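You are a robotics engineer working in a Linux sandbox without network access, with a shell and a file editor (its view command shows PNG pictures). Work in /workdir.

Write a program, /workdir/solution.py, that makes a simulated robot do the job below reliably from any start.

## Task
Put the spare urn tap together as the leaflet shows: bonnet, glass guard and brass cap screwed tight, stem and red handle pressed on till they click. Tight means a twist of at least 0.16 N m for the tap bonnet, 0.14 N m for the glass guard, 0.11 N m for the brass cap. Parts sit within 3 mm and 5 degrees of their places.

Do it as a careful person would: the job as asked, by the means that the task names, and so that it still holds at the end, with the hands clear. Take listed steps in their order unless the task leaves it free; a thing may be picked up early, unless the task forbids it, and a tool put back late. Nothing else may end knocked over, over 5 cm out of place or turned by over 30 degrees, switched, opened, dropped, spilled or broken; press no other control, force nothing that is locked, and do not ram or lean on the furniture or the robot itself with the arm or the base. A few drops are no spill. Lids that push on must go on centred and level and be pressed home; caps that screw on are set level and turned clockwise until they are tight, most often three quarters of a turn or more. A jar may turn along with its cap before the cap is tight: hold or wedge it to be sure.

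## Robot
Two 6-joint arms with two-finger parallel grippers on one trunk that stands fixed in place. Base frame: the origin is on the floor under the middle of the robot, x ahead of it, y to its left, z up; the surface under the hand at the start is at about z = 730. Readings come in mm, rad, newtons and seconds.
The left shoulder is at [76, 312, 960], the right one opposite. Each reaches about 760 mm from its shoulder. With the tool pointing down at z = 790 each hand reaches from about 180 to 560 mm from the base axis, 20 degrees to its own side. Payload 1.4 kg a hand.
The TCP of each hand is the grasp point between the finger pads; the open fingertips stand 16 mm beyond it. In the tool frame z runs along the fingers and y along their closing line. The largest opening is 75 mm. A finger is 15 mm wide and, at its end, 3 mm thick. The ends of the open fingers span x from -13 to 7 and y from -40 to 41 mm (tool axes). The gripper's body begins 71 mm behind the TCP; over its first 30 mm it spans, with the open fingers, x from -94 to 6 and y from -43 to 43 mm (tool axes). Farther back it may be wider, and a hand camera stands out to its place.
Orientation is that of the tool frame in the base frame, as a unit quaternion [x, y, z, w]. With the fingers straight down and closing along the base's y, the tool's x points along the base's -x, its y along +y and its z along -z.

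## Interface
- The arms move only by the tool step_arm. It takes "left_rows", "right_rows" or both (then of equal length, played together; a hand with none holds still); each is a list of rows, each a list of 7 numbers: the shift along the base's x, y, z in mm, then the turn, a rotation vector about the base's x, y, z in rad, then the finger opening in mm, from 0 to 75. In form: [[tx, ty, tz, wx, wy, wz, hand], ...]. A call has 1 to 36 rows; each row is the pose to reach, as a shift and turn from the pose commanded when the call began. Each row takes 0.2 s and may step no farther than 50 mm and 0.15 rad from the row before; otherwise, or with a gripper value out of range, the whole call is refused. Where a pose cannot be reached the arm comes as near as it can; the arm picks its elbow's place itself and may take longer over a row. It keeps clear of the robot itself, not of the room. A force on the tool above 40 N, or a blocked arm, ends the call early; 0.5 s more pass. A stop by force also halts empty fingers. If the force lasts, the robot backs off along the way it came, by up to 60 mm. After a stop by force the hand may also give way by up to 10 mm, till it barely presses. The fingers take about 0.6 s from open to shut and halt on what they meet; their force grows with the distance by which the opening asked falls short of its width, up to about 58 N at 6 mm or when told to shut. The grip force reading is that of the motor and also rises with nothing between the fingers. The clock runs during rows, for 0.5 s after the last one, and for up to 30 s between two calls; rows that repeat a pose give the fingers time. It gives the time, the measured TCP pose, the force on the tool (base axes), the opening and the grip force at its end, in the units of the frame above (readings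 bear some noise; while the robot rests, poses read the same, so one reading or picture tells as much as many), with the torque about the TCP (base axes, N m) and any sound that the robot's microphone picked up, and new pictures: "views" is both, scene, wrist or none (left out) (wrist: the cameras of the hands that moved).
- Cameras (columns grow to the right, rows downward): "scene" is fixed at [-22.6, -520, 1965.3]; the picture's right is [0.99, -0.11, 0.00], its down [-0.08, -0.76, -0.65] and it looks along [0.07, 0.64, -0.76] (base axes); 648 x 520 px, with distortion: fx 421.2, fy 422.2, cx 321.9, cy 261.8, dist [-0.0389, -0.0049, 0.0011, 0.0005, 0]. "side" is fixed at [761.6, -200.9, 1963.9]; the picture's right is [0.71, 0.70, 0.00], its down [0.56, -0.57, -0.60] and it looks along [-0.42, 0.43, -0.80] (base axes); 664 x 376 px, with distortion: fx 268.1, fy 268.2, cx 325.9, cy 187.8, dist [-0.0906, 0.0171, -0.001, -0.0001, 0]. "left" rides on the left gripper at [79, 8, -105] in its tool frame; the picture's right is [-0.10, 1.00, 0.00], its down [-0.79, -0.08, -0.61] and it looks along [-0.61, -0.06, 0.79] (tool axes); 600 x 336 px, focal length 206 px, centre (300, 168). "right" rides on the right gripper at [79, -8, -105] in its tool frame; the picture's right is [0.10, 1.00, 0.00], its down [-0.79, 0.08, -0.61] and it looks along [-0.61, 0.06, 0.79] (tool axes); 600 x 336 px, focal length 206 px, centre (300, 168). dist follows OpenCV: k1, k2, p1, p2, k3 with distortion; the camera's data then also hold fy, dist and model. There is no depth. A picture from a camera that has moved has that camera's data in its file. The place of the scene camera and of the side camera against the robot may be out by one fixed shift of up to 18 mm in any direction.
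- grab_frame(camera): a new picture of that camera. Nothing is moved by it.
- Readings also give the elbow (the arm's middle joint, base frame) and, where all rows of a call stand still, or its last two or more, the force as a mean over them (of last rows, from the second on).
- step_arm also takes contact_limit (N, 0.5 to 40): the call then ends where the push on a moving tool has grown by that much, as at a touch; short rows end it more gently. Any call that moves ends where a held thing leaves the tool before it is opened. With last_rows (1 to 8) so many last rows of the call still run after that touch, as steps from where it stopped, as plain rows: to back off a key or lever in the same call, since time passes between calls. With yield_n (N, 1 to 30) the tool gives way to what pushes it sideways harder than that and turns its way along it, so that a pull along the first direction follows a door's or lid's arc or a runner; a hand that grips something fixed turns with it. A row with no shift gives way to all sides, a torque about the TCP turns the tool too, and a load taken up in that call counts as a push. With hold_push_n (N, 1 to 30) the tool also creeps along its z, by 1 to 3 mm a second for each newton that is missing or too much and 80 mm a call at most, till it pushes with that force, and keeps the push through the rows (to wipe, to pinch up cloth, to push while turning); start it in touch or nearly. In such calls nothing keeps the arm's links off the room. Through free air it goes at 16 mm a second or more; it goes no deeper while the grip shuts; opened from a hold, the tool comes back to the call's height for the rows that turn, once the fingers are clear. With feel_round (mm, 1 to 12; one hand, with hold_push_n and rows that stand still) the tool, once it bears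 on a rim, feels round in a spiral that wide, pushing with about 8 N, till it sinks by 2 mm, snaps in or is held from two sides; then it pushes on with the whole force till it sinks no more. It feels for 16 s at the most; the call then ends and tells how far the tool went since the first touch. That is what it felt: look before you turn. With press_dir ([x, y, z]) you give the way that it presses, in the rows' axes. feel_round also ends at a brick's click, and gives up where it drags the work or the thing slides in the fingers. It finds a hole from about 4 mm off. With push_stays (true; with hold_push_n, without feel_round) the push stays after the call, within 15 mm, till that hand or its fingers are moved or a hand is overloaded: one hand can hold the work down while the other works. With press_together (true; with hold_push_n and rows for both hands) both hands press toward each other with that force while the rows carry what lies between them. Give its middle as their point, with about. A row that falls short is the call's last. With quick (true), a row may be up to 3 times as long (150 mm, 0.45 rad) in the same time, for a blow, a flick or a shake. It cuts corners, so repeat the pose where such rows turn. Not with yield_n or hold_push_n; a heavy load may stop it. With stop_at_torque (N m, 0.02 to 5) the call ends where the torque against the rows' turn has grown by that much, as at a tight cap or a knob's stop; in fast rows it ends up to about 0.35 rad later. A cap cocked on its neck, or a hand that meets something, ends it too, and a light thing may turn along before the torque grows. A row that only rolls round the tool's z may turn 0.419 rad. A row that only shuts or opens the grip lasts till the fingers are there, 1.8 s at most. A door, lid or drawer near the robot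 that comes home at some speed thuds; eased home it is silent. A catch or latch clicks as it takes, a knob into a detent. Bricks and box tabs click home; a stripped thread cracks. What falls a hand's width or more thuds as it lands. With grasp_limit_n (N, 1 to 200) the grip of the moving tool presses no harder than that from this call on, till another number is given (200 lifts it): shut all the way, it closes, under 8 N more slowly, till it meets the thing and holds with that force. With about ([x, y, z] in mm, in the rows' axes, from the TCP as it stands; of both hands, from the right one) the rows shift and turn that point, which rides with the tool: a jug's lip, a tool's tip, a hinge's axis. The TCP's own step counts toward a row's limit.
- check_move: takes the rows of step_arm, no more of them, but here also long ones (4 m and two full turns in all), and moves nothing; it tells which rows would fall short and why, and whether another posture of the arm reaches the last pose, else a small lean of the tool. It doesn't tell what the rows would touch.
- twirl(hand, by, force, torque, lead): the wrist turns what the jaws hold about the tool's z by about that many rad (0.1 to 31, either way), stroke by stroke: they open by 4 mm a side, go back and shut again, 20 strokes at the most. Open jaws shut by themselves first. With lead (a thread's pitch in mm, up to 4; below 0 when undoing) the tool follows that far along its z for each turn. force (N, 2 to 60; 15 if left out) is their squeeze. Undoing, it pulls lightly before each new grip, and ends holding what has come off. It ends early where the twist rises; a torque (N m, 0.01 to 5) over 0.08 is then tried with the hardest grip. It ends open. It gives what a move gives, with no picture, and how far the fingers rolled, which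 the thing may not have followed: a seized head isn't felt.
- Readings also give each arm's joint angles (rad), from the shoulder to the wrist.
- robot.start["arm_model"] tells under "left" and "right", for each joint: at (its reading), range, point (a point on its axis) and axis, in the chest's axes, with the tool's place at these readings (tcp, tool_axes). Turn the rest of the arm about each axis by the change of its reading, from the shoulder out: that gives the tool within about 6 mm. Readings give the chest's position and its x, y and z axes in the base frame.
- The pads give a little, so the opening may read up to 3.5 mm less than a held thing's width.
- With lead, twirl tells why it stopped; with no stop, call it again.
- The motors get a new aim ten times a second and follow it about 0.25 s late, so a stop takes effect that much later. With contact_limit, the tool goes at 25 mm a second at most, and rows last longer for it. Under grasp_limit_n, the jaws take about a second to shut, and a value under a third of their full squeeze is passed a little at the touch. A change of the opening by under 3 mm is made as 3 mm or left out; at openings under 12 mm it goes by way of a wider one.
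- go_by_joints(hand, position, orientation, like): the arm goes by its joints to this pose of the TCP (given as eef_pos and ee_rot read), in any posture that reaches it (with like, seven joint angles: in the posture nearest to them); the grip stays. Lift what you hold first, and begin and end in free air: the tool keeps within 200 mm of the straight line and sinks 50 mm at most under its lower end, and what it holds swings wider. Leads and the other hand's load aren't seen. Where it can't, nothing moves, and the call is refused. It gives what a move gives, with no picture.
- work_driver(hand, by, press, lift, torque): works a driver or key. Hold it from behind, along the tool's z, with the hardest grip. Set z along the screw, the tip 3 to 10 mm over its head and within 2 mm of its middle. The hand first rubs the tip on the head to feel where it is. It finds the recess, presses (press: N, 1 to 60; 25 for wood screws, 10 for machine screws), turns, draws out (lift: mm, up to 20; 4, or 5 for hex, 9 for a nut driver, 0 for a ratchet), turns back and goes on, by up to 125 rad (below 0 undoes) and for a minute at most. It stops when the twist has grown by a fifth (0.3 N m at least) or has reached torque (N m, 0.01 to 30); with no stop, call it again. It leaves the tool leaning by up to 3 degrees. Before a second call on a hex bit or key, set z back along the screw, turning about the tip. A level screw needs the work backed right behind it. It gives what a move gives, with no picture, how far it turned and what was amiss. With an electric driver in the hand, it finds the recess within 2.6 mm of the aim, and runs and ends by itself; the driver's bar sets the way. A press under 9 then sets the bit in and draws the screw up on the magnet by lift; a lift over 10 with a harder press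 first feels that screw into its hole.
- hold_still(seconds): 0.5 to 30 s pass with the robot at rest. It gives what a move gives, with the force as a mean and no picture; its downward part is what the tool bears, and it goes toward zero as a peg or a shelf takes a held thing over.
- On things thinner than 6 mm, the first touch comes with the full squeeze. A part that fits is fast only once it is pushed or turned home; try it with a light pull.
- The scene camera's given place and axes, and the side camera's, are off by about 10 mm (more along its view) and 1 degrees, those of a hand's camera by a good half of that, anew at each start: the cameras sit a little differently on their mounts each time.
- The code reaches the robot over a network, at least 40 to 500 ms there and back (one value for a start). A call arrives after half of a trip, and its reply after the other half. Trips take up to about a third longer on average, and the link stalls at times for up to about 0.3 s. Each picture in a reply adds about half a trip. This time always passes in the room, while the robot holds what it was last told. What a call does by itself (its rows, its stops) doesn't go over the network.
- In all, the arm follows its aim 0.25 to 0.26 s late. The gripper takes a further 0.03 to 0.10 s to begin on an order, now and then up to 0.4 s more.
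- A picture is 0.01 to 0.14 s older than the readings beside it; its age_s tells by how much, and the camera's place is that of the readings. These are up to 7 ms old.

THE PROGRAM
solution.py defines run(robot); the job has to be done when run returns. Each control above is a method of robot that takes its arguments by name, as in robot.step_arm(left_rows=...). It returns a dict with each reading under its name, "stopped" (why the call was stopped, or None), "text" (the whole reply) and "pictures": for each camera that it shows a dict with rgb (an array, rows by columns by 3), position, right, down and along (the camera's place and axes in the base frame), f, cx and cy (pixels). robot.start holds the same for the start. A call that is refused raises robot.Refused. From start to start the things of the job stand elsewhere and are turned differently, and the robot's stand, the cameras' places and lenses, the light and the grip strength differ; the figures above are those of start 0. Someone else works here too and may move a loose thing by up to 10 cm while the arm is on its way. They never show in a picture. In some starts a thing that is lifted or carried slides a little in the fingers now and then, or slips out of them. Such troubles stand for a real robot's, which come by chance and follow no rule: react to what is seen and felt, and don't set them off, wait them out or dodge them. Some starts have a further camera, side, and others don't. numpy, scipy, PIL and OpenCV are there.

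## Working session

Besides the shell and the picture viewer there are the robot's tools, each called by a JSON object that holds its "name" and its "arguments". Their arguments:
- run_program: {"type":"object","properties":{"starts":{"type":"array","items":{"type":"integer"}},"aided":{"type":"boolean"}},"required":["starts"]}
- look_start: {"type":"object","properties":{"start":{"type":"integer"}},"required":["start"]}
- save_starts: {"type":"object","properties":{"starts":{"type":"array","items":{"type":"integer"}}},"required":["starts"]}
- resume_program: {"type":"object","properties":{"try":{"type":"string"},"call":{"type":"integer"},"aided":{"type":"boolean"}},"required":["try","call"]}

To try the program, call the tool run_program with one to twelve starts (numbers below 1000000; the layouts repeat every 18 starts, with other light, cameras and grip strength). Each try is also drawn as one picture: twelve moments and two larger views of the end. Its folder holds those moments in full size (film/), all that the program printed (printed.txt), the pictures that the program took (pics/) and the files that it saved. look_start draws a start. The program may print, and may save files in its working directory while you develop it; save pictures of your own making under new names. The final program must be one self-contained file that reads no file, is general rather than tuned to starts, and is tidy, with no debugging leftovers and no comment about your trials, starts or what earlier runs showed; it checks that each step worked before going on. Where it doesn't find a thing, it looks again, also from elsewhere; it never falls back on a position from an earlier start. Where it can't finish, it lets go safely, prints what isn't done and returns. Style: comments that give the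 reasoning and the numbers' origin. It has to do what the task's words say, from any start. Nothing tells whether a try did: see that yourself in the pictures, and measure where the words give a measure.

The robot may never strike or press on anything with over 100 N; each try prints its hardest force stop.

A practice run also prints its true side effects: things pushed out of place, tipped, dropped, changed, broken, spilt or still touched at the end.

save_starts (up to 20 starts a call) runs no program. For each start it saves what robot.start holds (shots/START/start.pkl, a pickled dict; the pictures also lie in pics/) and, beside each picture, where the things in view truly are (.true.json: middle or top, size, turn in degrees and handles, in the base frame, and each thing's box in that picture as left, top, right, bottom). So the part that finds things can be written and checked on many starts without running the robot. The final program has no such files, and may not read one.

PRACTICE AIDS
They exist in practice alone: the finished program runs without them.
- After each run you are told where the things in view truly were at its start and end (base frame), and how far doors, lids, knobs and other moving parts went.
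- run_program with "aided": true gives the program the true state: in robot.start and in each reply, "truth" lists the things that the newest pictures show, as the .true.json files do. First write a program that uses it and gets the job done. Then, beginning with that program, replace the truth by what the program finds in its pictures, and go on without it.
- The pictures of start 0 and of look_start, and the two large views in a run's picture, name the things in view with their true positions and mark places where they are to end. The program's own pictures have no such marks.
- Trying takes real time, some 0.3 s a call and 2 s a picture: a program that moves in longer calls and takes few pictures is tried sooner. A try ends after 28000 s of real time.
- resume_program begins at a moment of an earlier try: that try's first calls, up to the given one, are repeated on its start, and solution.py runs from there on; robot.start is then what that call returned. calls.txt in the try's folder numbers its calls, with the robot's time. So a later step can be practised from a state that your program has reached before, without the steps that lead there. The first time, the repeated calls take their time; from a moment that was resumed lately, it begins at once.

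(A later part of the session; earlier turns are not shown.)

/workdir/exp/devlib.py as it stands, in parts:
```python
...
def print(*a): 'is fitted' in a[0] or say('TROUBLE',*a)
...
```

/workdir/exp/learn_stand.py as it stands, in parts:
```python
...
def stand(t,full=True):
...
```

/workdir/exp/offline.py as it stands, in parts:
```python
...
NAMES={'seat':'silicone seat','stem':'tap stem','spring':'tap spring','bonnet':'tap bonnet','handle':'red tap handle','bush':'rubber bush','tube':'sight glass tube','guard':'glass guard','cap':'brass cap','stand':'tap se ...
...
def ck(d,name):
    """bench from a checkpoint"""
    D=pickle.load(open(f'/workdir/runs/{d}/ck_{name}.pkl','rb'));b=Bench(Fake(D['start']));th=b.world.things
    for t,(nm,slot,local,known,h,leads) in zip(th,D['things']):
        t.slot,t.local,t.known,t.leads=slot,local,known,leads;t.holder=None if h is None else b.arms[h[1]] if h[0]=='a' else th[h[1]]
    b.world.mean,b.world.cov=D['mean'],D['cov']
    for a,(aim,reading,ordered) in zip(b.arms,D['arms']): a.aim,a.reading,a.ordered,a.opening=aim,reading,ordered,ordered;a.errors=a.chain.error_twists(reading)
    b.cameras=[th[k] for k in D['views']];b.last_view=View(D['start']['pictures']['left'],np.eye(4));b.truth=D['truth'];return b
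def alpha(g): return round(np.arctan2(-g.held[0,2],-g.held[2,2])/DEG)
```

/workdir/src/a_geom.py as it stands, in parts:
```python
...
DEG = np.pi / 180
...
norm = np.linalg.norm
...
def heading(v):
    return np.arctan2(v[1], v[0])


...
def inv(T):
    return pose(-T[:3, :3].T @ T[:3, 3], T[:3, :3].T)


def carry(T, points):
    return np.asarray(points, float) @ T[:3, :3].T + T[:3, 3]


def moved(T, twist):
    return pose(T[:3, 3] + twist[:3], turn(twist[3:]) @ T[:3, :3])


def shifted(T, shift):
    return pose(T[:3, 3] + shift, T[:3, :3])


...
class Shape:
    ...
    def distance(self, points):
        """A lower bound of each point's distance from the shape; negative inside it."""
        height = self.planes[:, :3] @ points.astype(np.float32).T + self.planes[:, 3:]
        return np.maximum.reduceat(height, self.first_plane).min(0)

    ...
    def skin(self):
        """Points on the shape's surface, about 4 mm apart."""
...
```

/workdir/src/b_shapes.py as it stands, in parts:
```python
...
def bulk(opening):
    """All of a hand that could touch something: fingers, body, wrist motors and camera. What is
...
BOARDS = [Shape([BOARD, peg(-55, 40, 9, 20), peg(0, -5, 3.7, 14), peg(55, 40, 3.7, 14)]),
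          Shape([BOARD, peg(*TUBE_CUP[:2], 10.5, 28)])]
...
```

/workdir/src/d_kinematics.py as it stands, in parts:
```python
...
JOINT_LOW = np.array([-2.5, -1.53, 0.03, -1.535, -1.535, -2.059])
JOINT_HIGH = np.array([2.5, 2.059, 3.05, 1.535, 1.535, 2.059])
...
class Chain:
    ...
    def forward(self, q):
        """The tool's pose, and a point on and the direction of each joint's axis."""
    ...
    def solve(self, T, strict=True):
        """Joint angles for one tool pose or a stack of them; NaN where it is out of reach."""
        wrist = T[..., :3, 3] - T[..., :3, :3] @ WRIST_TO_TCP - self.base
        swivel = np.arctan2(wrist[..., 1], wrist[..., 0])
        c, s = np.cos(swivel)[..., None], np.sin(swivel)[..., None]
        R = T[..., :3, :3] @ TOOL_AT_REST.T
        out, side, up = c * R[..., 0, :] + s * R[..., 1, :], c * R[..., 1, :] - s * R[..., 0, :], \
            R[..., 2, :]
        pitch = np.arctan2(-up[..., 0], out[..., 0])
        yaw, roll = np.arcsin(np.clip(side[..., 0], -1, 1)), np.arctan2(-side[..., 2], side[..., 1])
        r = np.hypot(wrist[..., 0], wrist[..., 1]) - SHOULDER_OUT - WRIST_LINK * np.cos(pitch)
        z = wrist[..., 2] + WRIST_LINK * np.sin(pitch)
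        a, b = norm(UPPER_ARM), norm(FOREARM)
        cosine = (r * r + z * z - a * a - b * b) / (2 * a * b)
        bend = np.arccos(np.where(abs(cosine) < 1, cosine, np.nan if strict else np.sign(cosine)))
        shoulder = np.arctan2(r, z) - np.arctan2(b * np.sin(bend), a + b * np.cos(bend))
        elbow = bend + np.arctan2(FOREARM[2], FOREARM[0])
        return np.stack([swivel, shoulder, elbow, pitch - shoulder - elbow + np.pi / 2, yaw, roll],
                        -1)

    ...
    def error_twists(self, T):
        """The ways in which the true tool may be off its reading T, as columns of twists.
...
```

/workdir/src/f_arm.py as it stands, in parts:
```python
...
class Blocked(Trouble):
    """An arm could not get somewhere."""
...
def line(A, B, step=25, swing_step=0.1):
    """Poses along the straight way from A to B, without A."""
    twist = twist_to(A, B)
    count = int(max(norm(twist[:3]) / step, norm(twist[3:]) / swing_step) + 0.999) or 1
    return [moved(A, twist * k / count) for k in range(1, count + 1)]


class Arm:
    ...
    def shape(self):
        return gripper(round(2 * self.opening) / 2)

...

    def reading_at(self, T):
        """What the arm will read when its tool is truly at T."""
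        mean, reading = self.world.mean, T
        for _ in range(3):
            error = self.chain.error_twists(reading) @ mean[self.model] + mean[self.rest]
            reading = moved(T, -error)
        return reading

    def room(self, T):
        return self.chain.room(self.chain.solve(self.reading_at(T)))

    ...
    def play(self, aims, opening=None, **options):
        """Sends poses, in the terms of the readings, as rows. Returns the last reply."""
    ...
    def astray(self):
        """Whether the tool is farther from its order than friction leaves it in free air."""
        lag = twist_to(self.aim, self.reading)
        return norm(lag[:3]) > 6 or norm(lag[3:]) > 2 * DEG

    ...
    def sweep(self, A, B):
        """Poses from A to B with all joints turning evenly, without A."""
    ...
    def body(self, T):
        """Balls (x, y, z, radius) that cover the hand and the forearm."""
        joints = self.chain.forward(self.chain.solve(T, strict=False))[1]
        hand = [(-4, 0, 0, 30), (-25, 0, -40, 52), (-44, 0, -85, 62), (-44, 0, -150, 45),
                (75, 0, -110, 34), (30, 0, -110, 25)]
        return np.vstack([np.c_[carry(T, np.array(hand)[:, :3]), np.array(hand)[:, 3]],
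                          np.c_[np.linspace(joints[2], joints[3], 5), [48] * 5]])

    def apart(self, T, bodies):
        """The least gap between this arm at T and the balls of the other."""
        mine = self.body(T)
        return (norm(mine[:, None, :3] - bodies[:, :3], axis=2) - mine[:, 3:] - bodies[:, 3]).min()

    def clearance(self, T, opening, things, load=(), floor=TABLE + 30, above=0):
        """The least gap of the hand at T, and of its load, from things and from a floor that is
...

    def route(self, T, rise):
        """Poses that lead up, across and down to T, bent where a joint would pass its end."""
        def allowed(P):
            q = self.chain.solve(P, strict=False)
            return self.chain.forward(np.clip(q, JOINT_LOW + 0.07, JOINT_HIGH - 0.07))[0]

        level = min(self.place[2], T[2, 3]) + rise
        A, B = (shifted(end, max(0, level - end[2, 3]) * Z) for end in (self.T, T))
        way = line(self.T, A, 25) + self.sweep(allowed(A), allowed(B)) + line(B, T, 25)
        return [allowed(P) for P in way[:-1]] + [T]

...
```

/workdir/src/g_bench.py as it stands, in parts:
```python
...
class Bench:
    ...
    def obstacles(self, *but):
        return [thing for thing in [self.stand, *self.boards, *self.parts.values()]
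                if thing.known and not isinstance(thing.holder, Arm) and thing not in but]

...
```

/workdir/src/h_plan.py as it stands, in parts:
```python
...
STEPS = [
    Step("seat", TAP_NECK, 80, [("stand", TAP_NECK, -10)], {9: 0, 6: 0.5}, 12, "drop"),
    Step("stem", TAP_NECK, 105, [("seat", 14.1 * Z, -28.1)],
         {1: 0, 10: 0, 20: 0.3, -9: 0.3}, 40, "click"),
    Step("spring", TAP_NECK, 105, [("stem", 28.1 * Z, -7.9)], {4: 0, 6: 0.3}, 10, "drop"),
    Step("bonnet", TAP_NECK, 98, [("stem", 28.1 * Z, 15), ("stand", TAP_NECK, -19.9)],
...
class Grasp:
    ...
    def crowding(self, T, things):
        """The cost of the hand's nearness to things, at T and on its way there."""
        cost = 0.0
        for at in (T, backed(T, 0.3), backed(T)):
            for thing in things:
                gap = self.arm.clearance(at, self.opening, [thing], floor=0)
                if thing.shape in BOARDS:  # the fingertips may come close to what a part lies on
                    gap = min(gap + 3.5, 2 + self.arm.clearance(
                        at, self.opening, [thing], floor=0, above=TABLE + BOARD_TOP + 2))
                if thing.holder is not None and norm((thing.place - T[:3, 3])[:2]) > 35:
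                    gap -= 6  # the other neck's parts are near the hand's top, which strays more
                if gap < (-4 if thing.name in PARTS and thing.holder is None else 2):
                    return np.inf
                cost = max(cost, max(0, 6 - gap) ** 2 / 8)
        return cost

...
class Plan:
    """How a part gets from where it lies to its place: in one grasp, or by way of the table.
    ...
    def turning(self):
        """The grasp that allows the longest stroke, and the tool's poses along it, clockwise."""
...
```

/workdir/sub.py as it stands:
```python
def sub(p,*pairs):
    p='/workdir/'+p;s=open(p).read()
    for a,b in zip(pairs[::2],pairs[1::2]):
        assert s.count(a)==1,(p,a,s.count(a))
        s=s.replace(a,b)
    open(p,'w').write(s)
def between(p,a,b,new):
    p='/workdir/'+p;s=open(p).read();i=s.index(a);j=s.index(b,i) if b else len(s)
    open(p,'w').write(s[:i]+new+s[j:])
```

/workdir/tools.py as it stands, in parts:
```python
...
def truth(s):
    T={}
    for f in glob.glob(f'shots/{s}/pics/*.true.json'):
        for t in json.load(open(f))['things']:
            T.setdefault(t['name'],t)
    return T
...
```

View /tmp/a.png

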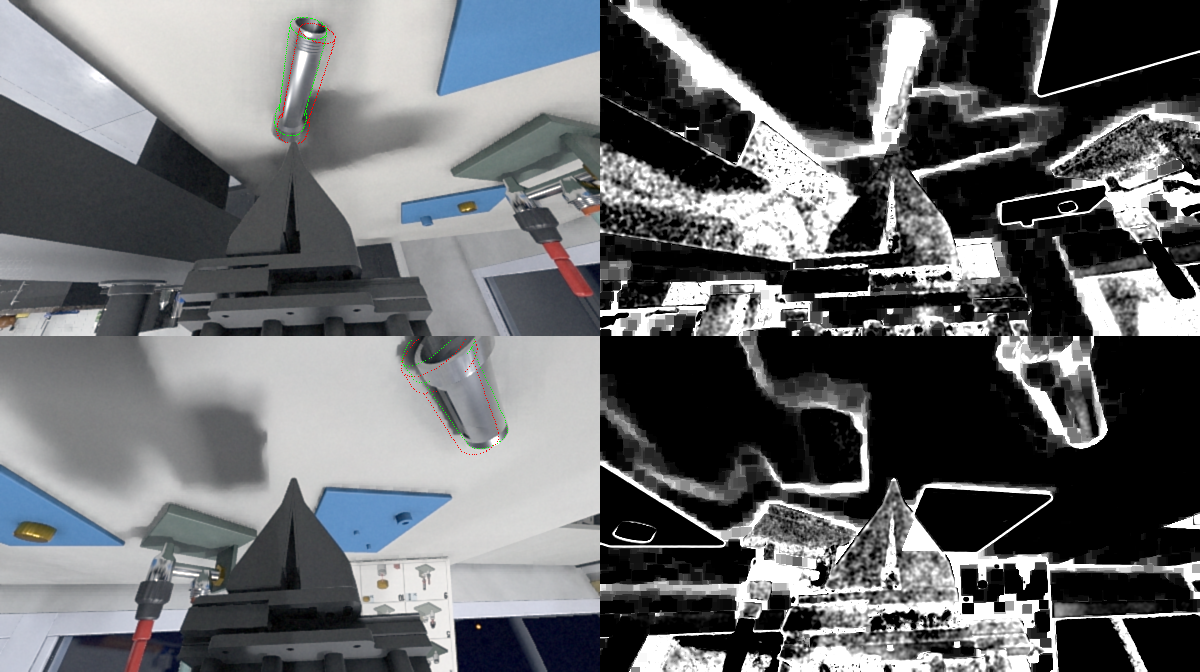

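```bash
cd /workdir; grep -n "EV.*turning\|EV.*screwed" runs/023_start9/out.txt; python3 - <<'E'
import re
L=open('/workdir/runs/023_start9/out.txt').read().split('\n')
i=[k for k,l in enumerate(L) if 'turning' in l][1]
n=0
for l in L[i:]:
    if 'screwed' in l: break
    m=re.match(r'  #(\d+) t\d+ step (.) \((\d+), (\[.*?\])\) (\{.*?\})? ?p \[(.*?)\] F \[(.*?)\] T \[(.*?)\] op (\S+) \S+ (.*)lag (.*)',l)
    if m:
        n+=1
        if 14<n<62: print(m[1],m[3],m[4].replace(' ','')[:32],'F',' '.join(m[7].split()),'op',m[9],'lag',' '.join(m[11].split()),m[10][:20])
    elif 'TRUTH' in l: print(l[:120])
E
```

```text
405:EV #357 turning l a52 [-7.  0.  4.] w35 12
495:EV #446 screwed
1063:EV #911 turning r a75 [3. 0. 9.] w25 11
1231:EV #998 screwed
1310:EV #1058 turning l a68 [ 1.  0. 12.] w31 12
1411:EV #1158 screwed
929 20 [-8.9,8.9,2.7,-0.1,-0.1,-1.7,0.0 F -6. -5.5 5.7 op 24.2 lag [ 4.8 1.1 15. 2.2 -3.2 -1.3]   
930 2 [6.8,2.6,16.3,0.0,-0.1,-0.0,0.0] F -9.6 -7.8 0.7 op 24.2 lag [-1. -2.5 0.7 -0.1 -0.1 -0.5]   
931 1 [0.0,0.0,0.0,0.0,0.0,0.0,33.1] F 0.3 0. -0.6 op 33.1 lag [-1.2 -2.6 1.2 -0.1 -0.3 -0.6]   
932 17 [6.8,-7.0,-3.5,-0.0,0.0,1.8,33.1 F -6.7 -1.7 2.1 op 33.1 lag [ 0.2 0.8 0.9 -0. -0.1 -0.5]   
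933 1 [0.0,0.0,0.0,0.0,0.0,0.0,0.0] F -7.4 -1.8 1. op 23.7 lag [ 1.3 1.2 1.3 0. -0.2 -0.2]   
934 1 [-3.8,-4.6,-16.2,-0.0,0.1,-0.0,0 F 0.6 0.8 5.9 op 23.7 lag [ 4.7 6. 15.8 2.1 -3.2 1. ]   
935 20 [-9.0,8.9,2.7,-0.1,-0.1,-1.7,0.0 F -1.6 -4.5 3.8 op 23.7 lag [ 6.3 1.7 16.1 2.4 -3.1 -0.4]   
936 2 [5.9,2.6,16.4,0.0,-0.1,-0.0,0.0] F 5.8 2.1 1.4 op 23.7 lag [ 0.8 -0.5 1.7 0.2 -0.2 -0.1]   
937 1 [0.0,0.0,0.0,0.0,0.0,0.0,33.1] F -2.7 -2.8 0. op 33.6 lag [ 1.1 -0.7 1.8 0.2 -0.2 0. ]   
938 17 [6.9,-6.9,-3.5,-0.0,0.0,1.7,33.1 F -9.6 -2.3 1.2 op 33.6 lag [ 2.2 0. 1. -0. -0.1 -0.2]   
939 1 [0.0,0.0,0.0,0.0,0.0,0.0,0.0] F -0.5 0.4 0.2 op 24.2 lag [ 0.7 0.6 -1.4 -0. 0. -0.1]   
940 1 [-3.8,-4.6,-16.2,-0.0,0.1,-0.0,0 F -4. -0.6 3.5 op 24.2 lag [ 4.8 4.3 12.3 1.8 -2.8 1.2]   
941 20 [-9.0,8.9,2.7,-0.1,-0.1,-1.7,0.0 F -3.7 -6.2 3.4 op 24.2 lag [ 5.8 1.4 12.8 2.3 -2.4 -1.1]   
942 2 [5.9,2.7,16.4,0.0,-0.1,-0.0,0.0] F 0.4 0.3 1.9 op 24.2 lag [ 0.5 -2.1 -1.9 0. 0.2 -0.3]   
943 1 [0.0,0.0,0.0,0.0,0.0,0.0,33.1] F -0.6 -0.8 -0.1 op 33.1 lag [ 1.4 -1.4 -0.4 0.2 0.1 -0.1]   
944 17 [6.9,-7.0,-3.5,-0.0,0.0,1.8,33.1 F -8.7 -3.5 0.9 op 33.1 lag [ 2.3 -0.1 1.3 0.1 -0.3 -0.4]   
945 1 [0.0,0.0,0.0,0.0,0.0,0.0,0.0] F -5.5 -1.5 0.4 op 24.2 lag [ 0.9 1. 1.5 0.2 -0.3 0.3]   
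946 1 [-3.8,-4.6,-16.2,-0.0,0.1,-0.0,0 F 7.2 2.9 6. op 24.2 lag [ 5.2 4.7 15.9 2.4 -3.2 1.2]   
947 20 [-9.0,8.9,2.7,-0.1,-0.1,-1.7,0.0 F -2.8 -5.2 5.4 op 24.2 lag [ 6.4 1. 15.3 2.3 -3.2 -0.9]   
948 2 [5.9,2.7,16.4,0.0,-0.1,-0.0,0.0] F -6.1 -7.8 0.4 op 24.2 lag [ 1.1 -1.8 0.8 -0.1 -0.4 -0.4]   
949 1 [0.0,0.0,0.0,0.0,0.0,0.0,33.1] F -2. -2.4 -0.6 op 32.9 lag [ 1. -1.6 1.6 -0. -0.5 -0.3]   
950 17 [6.9,-7.0,-3.5,-0.0,0.0,1.8,33.1 F -5.7 -2.3 0.5 op 32.9 lag [ 1.3 0.3 2. 0.2 0. -0.1]   
951 1 [0.0,0.0,0.0,0.0,0.0,0.0,0.0] F -5.4 -2.3 -0.3 op 23.7 lag [ 1.3 0.4 2.4 0.4 -0.2 -0.1]   
952 1 [-3.8,-4.6,-16.2,-0.0,0.1,-0.0,0 F 2.5 1.4 5.2 op 23.7 lag [ 4.7 5.1 16.3 2.2 -3.2 1.2]   
953 20 [-9.0,8.9,2.7,-0.1,-0.1,-1.7,0.0 F -3.4 -6. 3.7 op 23.7 lag [ 7. 0.9 16.2 2.3 -3.2 -0.9]   
954 2 [5.9,2.7,16.4,0.0,-0.1,-0.0,0.0] F 0.9 1.3 1.3 op 23.7 lag [ 1.6 -2.3 2.1 0. -0.6 -0.4]   
955 1 [0.0,0.0,0.0,0.0,0.0,0.0,33.1] F -0.6 0.2 1. op 33.6 lag [ 1.7 -2.7 2.2 0. -0.5 -0.4]   
956 17 [6.9,-7.0,-3.5,-0.0,0.0,1.8,33.1 F -8.7 -2.4 1.2 op 33.6 lag [ 1.9 0.4 0.6 0.1 -0.1 -0.3]   
957 1 [0.0,0.0,0.0,0.0,0.0,0.0,0.0] F -5.7 -1.8 -0.4 op 24.2 lag [ 1.3 0.3 -1.5 -0.1 -0.2 -0.1]   
958 1 [-3.8,-4.6,-16.2,-0.0,0.1,-0.0,0 F 8.9 4. 3.7 op 24.2 lag [ 4.8 4.3 13.5 1.9 -3.1 0.8]   
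959 20 [-9.0,8.9,2.7,-0.1,-0.1,-1.7,0.0 F -1.4 -8.6 4.3 op 24.2 lag [ 6.5 -1. 13. 2.4 -2.7 -1.2]   
    TRUTH moved silicone seat [619.0, 121.0, 810.0] [621.0, 117.0, 810.0] tilt 0
    TRUTH moved tap stem [619.0, 121.0, 835.0] [621.0, 117.0, 835.0] tilt 0
    TRUTH moved red tap handle [619.0, 121.0, 877.0] [621.0, 117.0, 877.0] tilt 0
960 2 [6.0,2.7,16.4,0.0,-0.1,-0.0,0.0] F 4.9 3.6 -0.8 op 24.2 lag [ 1.2 -4.1 -0.8 0.2 -0. -0.5]   
961 1 [0.0,0.0,0.0,0.0,0.0,0.0,33.1] F -1.5 -1.6 0.3 op 33.1 lag [-0.1 -2.2 -1.2 0.2 -0. -0.2]   
962 17 [6.9,-7.1,-3.5,-0.0,0.0,1.8,33.1 F -8.8 -2.3 2.2 op 33.1 lag [ 1.9 0. 1.3 0.1 -0.2 -0.3]   
963 1 [0.0,0.0,0.0,0.0,0.0,0.0,0.0] F -6. -2. -0.9 op 23.9 lag [ 2.1 -0.7 -2.8 -0.3 -0.3 -0.4]   
964 1 [-3.8,-4.6,-16.2,-0.0,0.1,-0.0,0 F -4.7 -1.1 3.6 op 23.9 lag [ 5.7 3.3 11.3 1.5 -3. 1. ]   
965 20 [-9.0,8.9,2.7,-0.1,-0.1,-1.7,0.0 F 0.9 -8.3 2.8 op 23.7 lag [ 8.1 -5.3 11.5 2.1 -2.8 -1.6]   
    TRUTH moved tap service stand [610.0, 81.0, 776.0] [612.0, 76.0, 776.0] tilt 0
    TRUTH moved silicone seat [621.0, 117.0, 810.0] [625.0, 111.0, 810.0] tilt 0
    TRUTH moved rubber bush [606.0, 66.0, 821.0] [606.0, 61.0, 821.0] tilt 0
    TRUTH moved sight glass tube [606.0, 67.0, 862.0] [606.0, 62.0, 862.0] tilt 0
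    TRUTH moved tap stem [621.0, 117.0, 835.0] [625.0, 111.0, 835.0] tilt 0
    TRUTH moved tap bonnet [621.0, 118.0, 828.0] [625.0, 111.0, 828.0] tilt 0
    TRUTH moved red tap handle [621.0, 117.0, 877.0] [625.0, 111.0, 877.0] tilt 0
    TRUTH moved glass guard [606.0, 66.0, 863.0] [606.0, 61.0, 863.0] tilt 0
966 2 [6.0,2.8,16.4,0.0,-0.1,-0.0,0.0] F -1. -8.3 -2.8 op 23.7 lag [ 2.9 -8.7 -2.8 -0.2 0.1 -1.2]   
967 1 [0.0,0.0,0.0,0.0,0.0,0.0,33.1] F -4.1 -4.3 0.4 op 32.9 lag [ 3.7 -8.3 -1.9 -0.1 0. -1.3]   
968 17 [6.8,-7.1,-3.5,-0.0,0.0,1.8,33.1 F -7.6 -2.9 1.5 op 32.9 lag [ 1.4 0.6 1.2 0.3 -0.2 -0.3]   
969 1 [0.0,0.0,0.0,0.0,0.0,0.0,0.0] F -4.1 -2.3 1.5 op 23.2 lag [ 2.4 -0.2 1.7 0.3 -0.4 -0.1]   
970 1 [-3.8,-4.6,-16.2,-0.0,0.1,-0.0,0 F 1.4 0.8 5.6 op 23.2 lag [ 5.9 3.6 16.1 2.4 -3.3 0.9]   
971 20 [-9.0,8.9,2.7,-0.1,-0.1,-1.7,0.0 F 2.8 -10.7 4.6 op 23.2 lag [ 12.1 -11.7 16.1 2. -3.9 -3.4]   
    TRUTH moved tap service stand [612.0, 76.0, 776.0] [613.0, 68.0, 776.0] tilt 0
    TRUTH moved silicone seat [625.0, 111.0, 810.0] [630.0, 102.0, 810.0] tilt 0
    TRUTH moved rubber bush [606.0, 61.0, 821.0] [606.0, 54.0, 821.0] tilt 0
    TRUTH moved sight glass tube [606.0, 62.0, 862.0] [606.0, 55.0, 862.0] tilt 0
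    TRUTH moved tap stem [625.0, 111.0, 835.0] [630.0, 102.0, 835.0] tilt 0
    TRUTH moved tap bonnet [625.0, 111.0, 828.0] [630.0, 102.0, 828.0] tilt 0
    TRUTH moved red tap handle [625.0, 111.0, 877.0] [630.0, 102.0, 877.0] tilt 0
    TRUTH moved glass guard [606.0, 61.0, 863.0] [606.0, 54.0, 862.0] tilt 0
972 2 [6.0,3.0,16.5,0.0,-0.1,-0.1,0.0] F -2.7 -13.7 -0.4 op 23.2 lag [ 6.5 -15.3 1.7 -0.4 -1. -3.1]   
973 1 [0.0,0.0,0.0,0.0,0.0,0.0,33.1] F -0.9 -7. -0.6 op 33.6 lag [ 2.4 -11.2 -0.3 -1.2 -0.3 -1.9]   
974 18 [6.8,-7.4,-3.6,-0.0,0.0,1.8,33.1 F -7. -2.3 0.1 op 33.1 lag [ 1.3 1.4 1.4 0.2 -0.1 -0.2]   
975 1 [0.0,0.0,0.0,0.0,0.0,0.0,0.0] F -7.8 -2.3 0.9 op 22.3 lag [ 2.6 0.5 1. 0.1 -0.3 -0.1]   
    TRUTH moved tap service stand [613.0, 68.0, 776.0] [606.0, 54.0, 776.0] tilt 0
    TRUTH moved silicone seat [630.0, 102.0, 810.0] [632.0, 82.0, 810.0] tilt 0
    TRUTH moved rubber bush [606.0, 54.0, 821.0] [595.0, 43.0, 821.0] tilt 0
    TRUTH moved sight glass tube [606.0, 55.0, 862.0] [596.0, 43.0, 862.0] tilt 0
    TRUTH moved tap stem [630.0, 102.0, 835.0] [632.0, 82.0, 835.0] tilt 0
    TRUTH moved tap bonnet [630.0, 102.0, 828.0] [632.0, 82.0, 828.0] tilt 0
    TRUTH moved red tap handle [630.0, 102.0, 877.0] [632.0, 82.0, 877.0] tilt 0
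    TRUTH moved glass guard [606.0, 54.0, 862.0] [595.0, 42.0, 862.0] tilt 0
    TRUTH moved rubber bush [595.0, 43.0, 821.0] [593.0, 45.0, 824.0] tilt 2
    TRUTH moved sight glass tube [596.0, 43.0, 862.0] [594.0, 47.0, 865.0] tilt 2
    TRUTH moved glass guard [595.0, 42.0, 862.0] [594.0, 46.0, 864.0] tilt 2
    TRUTH moved rubber bush [593.0, 45.0, 824.0] [591.0, 43.0, 821.0] tilt 0
    TRUTH moved sight glass tube [594.0, 47.0, 865.0] [592.0, 43.0, 862.0] tilt 0
    TRUTH moved red tap handle [632.0, 84.0, 878.0] [629.0, 81.0, 877.0] tilt 0
    TRUTH moved glass guard [594.0, 46.0, 864.0] [591.0, 43.0, 862.0] tilt 0
    TRUTH moved tap service stand [603.0, 54.0, 776.0] [597.0, 45.0, 776.0] tilt 0
    TRUTH moved silicone seat [629.0, 80.0, 810.0] [628.0, 67.0, 810.0] tilt 0
    TRUTH moved rubber bush [591.0, 43.0, 821.0] [585.0, 36.0, 821.0] tilt 0
    TRUTH moved sight glass tube [592.0, 43.0, 862.0] [584.0, 37.0, 862.0] tilt 2
    TRUTH moved tap stem [629.0, 80.0, 835.0] [628.0, 67.0, 835.0] tilt 0
    TRUTH moved tap bonnet [629.0, 81.0, 828.0] [628.0, 68.0, 828.0] tilt 0
    TRUTH moved red tap handle [629.0, 80.0, 877.0] [628.0, 67.0, 877.0] tilt 0
    TRUTH moved glass guard [591.0, 42.0, 862.0] [585.0, 35.0, 861.0] tilt 0
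    TRUTH moved tap service stand [597.0, 45.0, 776.0] [589.0, 50.0, 781.0] tilt 4
    TRUTH moved silicone seat [628.0, 67.0, 810.0] [622.0, 71.0, 814.0] tilt 4
    TRUTH moved rubber bush [585.0, 36.0, 821.0] [576.0, 45.0, 827.0] tilt 4
    TRUTH moved sight glass tube [584.0, 37.0, 862.0] [577.0, 48.0, 868.0] tilt 4
    TRUTH moved tap stem [628.0, 67.0, 835.0] [622.0, 72.0, 838.0] tilt 4
    TRUTH moved tap bonnet [628.0, 68.0, 828.0] [623.0, 72.0, 832.0] tilt 4
    TRUTH moved red tap handle [628.0, 67.0, 877.0] [623.0, 75.0, 880.0] tilt 4
    TRUTH moved glass guard [585.0, 35.0, 861.0] [576.0, 47.0, 867.0] tilt 4
    TRUTH moved tap service stand [587.0, 53.0, 784.0] [580.0, 53.0, 781.0] tilt 4
    TRUTH moved silicone seat [620.0, 74.0, 816.0] [617.0, 69.0, 812.0] tilt 4
    TRUTH moved rubber bush [574.0, 50.0, 830.0] [568.0, 49.0, 826.0] tilt 4
    TRUTH moved sight glass tube [575.0, 54.0, 871.0] [571.0, 51.0, 867.0] tilt 4
    TRUTH moved tap stem [621.0, 76.0, 840.0] [618.0, 70.0, 837.0] tilt 4
    TRUTH moved tap bonnet [621.0, 76.0, 834.0] [618.0, 70.0, 830.0] tilt 4
    TRUTH moved red tap handle [621.0, 80.0, 882.0] [620.0, 71.0, 879.0] tilt 4
    TRUTH moved glass guard [574.0, 53.0, 870.0] [570.0, 51.0, 867.0] tilt 4
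    TRUTH moved tap service stand [580.0, 53.0, 781.0] [604.0, 42.0, 776.0] tilt 0
    TRUTH moved silicone seat [617.0, 69.0, 812.0] [592.0, 78.0, 810.0] tilt 2
    TRUTH moved rubber bush [568.0, 49.0, 826.0] [609.0, 27.0, 821.0] tilt 0
    TRUTH moved sight glass tube [571.0, 51.0, 867.0] [609.0, 27.0, 862.0] tilt 0
    TRUTH moved tap stem [618.0, 70.0, 837.0] [592.0, 78.0, 835.0] tilt 2
    TRUTH moved tap bonnet [618.0, 70.0, 830.0] [592.0, 78.0, 828.0] tilt 0
    TRUTH moved red tap handle [620.0, 71.0, 879.0] [589.0, 79.0, 877.0] tilt 4
    TRUTH moved glass guard [570.0, 51.0, 867.0] [609.0, 27.0, 861.0] tilt 0
    TRUTH moved silicone seat [593.0, 77.0, 810.0] [590.0, 75.0, 813.0] tilt 2
    TRUTH moved rubber bush [611.0, 26.0, 821.0] [608.0, 25.0, 824.0] tilt 2
    TRUTH moved sight glass tube [611.0, 27.0, 862.0] [606.0, 25.0, 864.0] tilt 2
    TRUTH moved tap stem [593.0, 77.0, 835.0] [589.0, 75.0, 837.0] tilt 2
    TRUTH moved tap bonnet [592.0, 77.0, 828.0] [589.0, 75.0, 831.0] tilt 2
    TRUTH moved red tap handle [593.0, 77.0, 877.0] [587.0, 74.0, 879.0] tilt 2
    TRUTH moved glass guard [611.0, 26.0, 861.0] [606.0, 24.0, 864.0] tilt 2
    TRUTH moved silicone seat [589.0, 74.0, 814.0] [592.0, 76.0, 811.0] tilt 0
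    TRUTH moved rubber bush [605.0, 24.0, 825.0] [610.0, 25.0, 822.0] tilt 0
    TRUTH moved sight glass tube [603.0, 23.0, 866.0] [609.0, 25.0, 863.0] tilt 0
    TRUTH moved tap stem [587.0, 74.0, 838.0] [592.0, 75.0, 835.0] tilt 1
    TRUTH moved tap bonnet [587.0, 74.0, 832.0] [592.0, 76.0, 829.0] tilt 0
    TRUTH moved red tap handle [585.0, 73.0, 880.0] [592.0, 75.0, 877.0] tilt 1
    TRUTH moved glass guard [603.0, 23.0, 865.0] [610.0, 25.0, 862.0] tilt 1
```

```bash
cd /workdir; ls runs/023_start9 | grep -v "^v" | head -30; sed -n 957,961p runs/023_start9/calls.txt | cut -c1-300; grep -a "^  #\(929\|935\|941\|947\|953\|959\|965\|971\) " runs/023_start9/out.txt | sed 's/.*T \[/T [/' | cut -c1-60; grep -a CHECKPOINT runs/023_start9/out.txt | tail -5; ls runs/023_start9/film
```

```text
calls.txt
ck_aside.pkl
ck_bonnet.pkl
ck_bonnet_on.pkl
ck_bush.pkl
ck_bush_on.pkl
ck_cap.pkl
ck_cap_on.pkl
ck_guard.pkl
ck_guard_on.pkl
ck_handle.pkl
ck_handle_on.pkl
ck_seat.pkl
ck_seat_on.pkl
ck_spring.pkl
ck_spring_on.pkl
ck_stem.pkl
ck_stem_on.pkl
ck_survey.pkl
ck_tube.pkl
ck_tube_on.pkl
film
film.png
out.txt
pics
printed.txt
recs.pkl
solution.py
957 1290.2 s step_arm
958 1291.2 s step_arm
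959 1296.0 s step_arm
960 1297.2 s step_arm
961 1298.3 s step_arm
T [ 0.18 -0.19  0.03] op 24.2 32.4   lag [ 4.8  1.1 15.   2.
T [-0.08 -0.11  0.08] op 23.7 34.4   lag [ 6.3  1.7 16.1  2.
T [ 0.2  -0.23  0.04] op 24.2 32.0   lag [ 5.8  1.4 12.8  2.
T [0.02 0.   0.05] op 24.2 33.6   lag [ 6.4  1.  15.3  2.3 -
T [ 0.01 -0.2   0.06] op 23.7 33.8   lag [ 7.   0.9 16.2  2.
T [0.38 0.18 0.07] op 24.2 33.6   lag [ 6.5 -1.  13.   2.4 -
T [0.23 0.22 0.08] op 23.7 32.8   lag [ 8.1 -5.3 11.5  2.1 -
T [0.22 0.18 0.1 ] op 23.2 31.7   lag [ 12.1 -11.7  16.1   2
CHECKPOINT tube call 754
CHECKPOINT guard_on call 910
CHECKPOINT guard call 1004
CHECKPOINT cap_on call 1057
CHECKPOINT cap call 1159
00_0s.png
01_35s.png
02_114s.png
03_171s.png
04_274s.png
05_380s.png
06_591s.png
07_811s.png
08_999s.png
09_1168s.png
10_1441s.png
11_1668s.png
```

```bash
cd /workdir; export OMP_NUM_THREADS=1; cat > exp/t_s9.py <<'E'
exec(open('/workdir/exp/offline.py').read())
b=ck('023_start9','guard_on');pl=Plan(b,STEPS[7]);g,tools=pl.turning();print(alpha(g),g.held[:3,3],len(tools),b.stand.place,heading(b.stand.T[:3,0])/DEG)
h=bulk(round(g.opening))
for T in tools:
    o=[]
    for t in pl.things:
        if t.shape in BOARDS or t.name in('stand','handle','bonnet'):
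            P=carry(t.T,t.shape.skin);d=h.distance(carry(inv(T),P));k=d.argmin()
            if d[k]<25: o.append(f'{t.name} {d[k]:.0f} tool{carry(inv(T),P[k]).round()} own{t.shape.skin[k].round()}')
    print(round(heading(T[:3,2])/DEG),T[:3,3].round(),o)
print({k:(v['centre'],v['size'],v['yaw']) for k,v in b.truth.items() if k not in NAMES.values()})
E
python3 exp/t_s9.py
```

```text
75 [3.33 0.   9.29] 11 [610.59  90.56 731.13] 167.09317975439382
87 [606.  64. 865.] []
77 [604.  64. 865.] []
67 [603.  64. 865.] []
57 [602.  65. 865.] []
47 [601.  66. 865.] []
37 [600.  67. 865.] ['bonnet 24 tool[27. 34. 40.] own[11. 14. -0.]', 'handle 25 tool[-10.  35.  41.] own[  5.   6. -14.]']
27 [599.  68. 865.] ['bonnet 20 tool[ 9. 37. 36.] own[ 5. 11. 18.]', 'handle 22 tool[-10.  35.  38.] own[ -2.   8. -14.]']
17 [598.  70. 865.] ['bonnet 19 tool[12. 36. 35.] own[-2. 12. 15.]', 'handle 23 tool[ 6. 40. 36.] own[ -2.   8. -28.]']
7 [598.  71. 865.] ['bonnet 19 tool[23. 38. 35.] own[-6. 12.  5.]']
-3 [598.  72. 865.] ['bonnet 20 tool[21. 41. 23.] own[-1. 12.  9.]']
-13 [598.  74. 865.] ['bonnet 20 tool[23. 42. 16.] own[-1. 12.  9.]']
{'first tap parts board': ([573.0, 321.0, 740.0], [160.0, 200.0, 20.0], -80.0), 'second tap parts board': ([568.0, -150.0, 744.0], [160.0, 200.0, 28.0], -90.0), 'tap leaflet': ([844.0, 304.0, 863.0], [420.0, 193.0, 265.0], -81.0)}
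```

View /workdir/runs/023_start9/film/10_1441s.png

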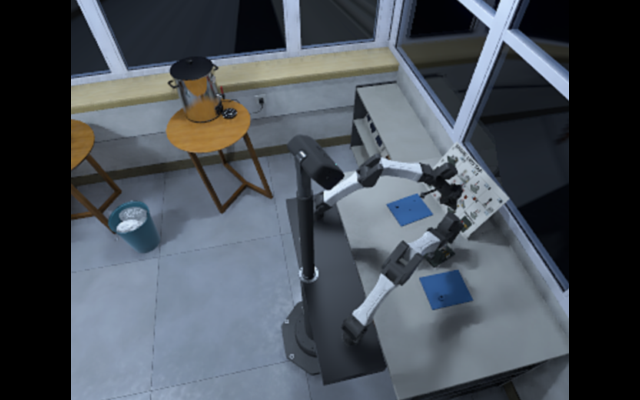

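```bash
cd /workdir; cat sub.py; cat > /tmp/e1.py <<'E'
from sub import *
sub('src/d_kinematics.py',
'''        """Joint angles for one tool pose or a stack of them; NaN where it is out of reach."""''',
'''        """Joint angles for one tool pose or a stack of them. Where that is out of reach they are
        NaN, or if not strict, those with the wrist drawn in till the elbow is bent by 18 degrees."""''',
'''        bend = np.arccos(np.where(abs(cosine) < 1, cosine, np.nan if strict else np.sign(cosine)))
''','''        bend = np.arccos(np.where(abs(cosine) < 1, cosine, np.nan) if strict
                         else np.clip(cosine, -1, 0.95))
''')
sub('src/f_arm.py',
'''    def reading_at(self, T):
        """What the arm will read when its tool is truly at T."""
        mean, reading = self.world.mean, T
        for _ in range(3):
            error = self.chain.error_twists(reading) @ mean[self.model] + mean[self.rest]
            reading = moved(T, -error)
        return reading
''','''    def error_at(self, reading):
        mean = self.world.mean
        return self.chain.error_twists(reading) @ mean[self.model] + mean[self.rest]

    def reading_at(self, T):
        """What the arm will read when its tool is truly at T."""
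        reading = T
        for _ in range(3):
            reading = moved(T, -self.error_at(reading))
        return reading
''')
between('src/f_arm.py','    def route(self, T, rise):',None,'''    def route(self, goal, rise):
        """Orders that lead up, across and down to goal, bent where a joint would pass its end."""
        def allowed(P):
            q = self.chain.solve(P, strict=False)
            return self.chain.forward(np.clip(q, JOINT_LOW + 0.07, JOINT_HIGH - 0.07))[0]

        level = min(self.aim[2, 3], goal[2, 3]) + rise
        A, B = (shifted(end, max(0, level - end[2, 3]) * Z) for end in (self.aim, goal))
        way = line(self.aim, A, 25) + self.sweep(allowed(A), allowed(B)) + line(B, goal, 25)
        return [allowed(P) for P in way[:-1]] + [goal]

    def free_route(self, T, opening):
        """The route to the true pose T that rises just high enough to touch nothing."""
        things, load, other = self.bench.obstacles(), self.load, self.bench.other(self)
        bodies, goal = other.body(other.T), self.reading_at(T)

        def gap(P):
            return min(self.clearance(P, opening, things, load), self.apart(P, bodies))

        ends = [(end[:3, 3], gap(end)) for end in (self.T, T)]
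        best, way = -10, None
        for rise in (0, 30, 60, 100, 150, 200, 260):
            aims = self.route(goal, rise)
            poses = [moved(aim, self.error_at(aim)) for aim in aims]
            # 15 mm to spare are wanted, but near its ends the way can't have much more than they.
            spare = min(gap(P) - min(15, *(there - 1 + norm(P[:3, 3] - end) / 4
                                           for end, there in ends)) for P in poses)
            if spare > best:
                best, way = spare, aims
            if spare > 0:
                break
        if way is None:
            raise Blocked(f"the {self.side} arm has no free way")
        return way

    def travel(self, T, opening=None):
        """Goes to the true pose T through free air; on from there, if a row falls short."""
        for _ in range(3):
            aims = [self.aim] + self.free_route(T, max(self.opening, opening or 0))
            reply = self.play(sum((line(*pair, 45, 0.14) for pair in zip(aims, aims[1:])), []),
                              opening)
            if reply["stopped"] or not reply["short"]:
                break
        if reply["stopped"] or reply["short"]:
            raise Blocked(f"the {self.side} arm was stopped on its way")
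        if self.astray():  # after a stop, the order isn't known exactly
            self.aim = self.reading
''')
E
python3 /tmp/e1.py; grep -n "astray\|\.aim = " src/*.py
```

```text
def sub(p,*pairs):
    p='/workdir/'+p;s=open(p).read()
    for a,b in zip(pairs[::2],pairs[1::2]):
        assert s.count(a)==1,(p,a,s.count(a))
        s=s.replace(a,b)
    open(p,'w').write(s)
def between(p,a,b,new):
    p='/workdir/'+p;s=open(p).read();i=s.index(a);j=s.index(b,i) if b else len(s)
    open(p,'w').write(s[:i]+new+s[j:])
src/f_arm.py:45:        self.aim = self.reading = read_pose(start, side)
src/f_arm.py:116:            reply["short"] = self.side + " hand out of reach" in reply["text"] and self.astray()
src/f_arm.py:131:    def astray(self):
src/f_arm.py:275:        if self.astray():  # after a stop, the order isn't known exactly
src/f_arm.py:276:            self.aim = self.reading
```

```bash
cd /workdir; cat > /tmp/e2.py <<'E'
from sub import *
sub('src/f_arm.py',
'''        ends = [(end[:3, 3], gap(end)) for end in (self.T, T)]
''','''        ends = [(end[:3, 3], gap(end)) for end in (moved(self.aim, self.error_at(self.aim)), T)]
''')
sub('src/h_plan.py',
'''        """The cost of the hand's nearness to things, at T and on its way there."""
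        cost = 0.0
''','''        """The cost of the hand's nearness to things, at T and on its way there, and of a joint's
        nearness to its end once the errors of the readings are allowed for."""
        cost = 20 * max(0, 0.05 - self.arm.room(T))
''')
E
python3 /tmp/e2.py; ls exp; grep -c "EV.*located" runs/02[123]*/out.txt
```

```text
all.py
brief.py
cams_all.py
devlib.py
e1.py
e10.py
e11.py
e12.py
e2.py
e3.py
e4.py
e5.py
e6.py
e7.py
e8.py
e9.py
errmodel.py
ev.sh
learn2.py
learn_board.py
learn_fingers.py
learn_parts.py
learn_stand.py
lib0.py
offline.py
pairs.py
sum.sh
survey0.py
t_close.py
t_desc.py
t_detect.py
t_far.py
t_gauge.py
t_hole.py
t_id.py
t_id11.py
t_lag.py
t_lag2.py
t_plan.py
t_plan2.py
t_s9.py
t_show.py
t_stand.py
t_sup.py
t_turn.py
runs/021_start0/out.txt:12
runs/021_start1/out.txt:11
runs/021_start2/out.txt:3
runs/021_start4/out.txt:11
runs/022_start13/out.txt:11
runs/022_start14/out.txt:13
runs/022_start15/out.txt:11
runs/022_start2/out.txt:1
runs/022_start6/out.txt:13
runs/022_start7/out.txt:8
runs/023_start10/out.txt:24
runs/023_start11/out.txt:12
runs/023_start3/out.txt:14
runs/023_start5/out.txt:10
runs/023_start8/out.txt:11
runs/023_start9/out.txt:13
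```

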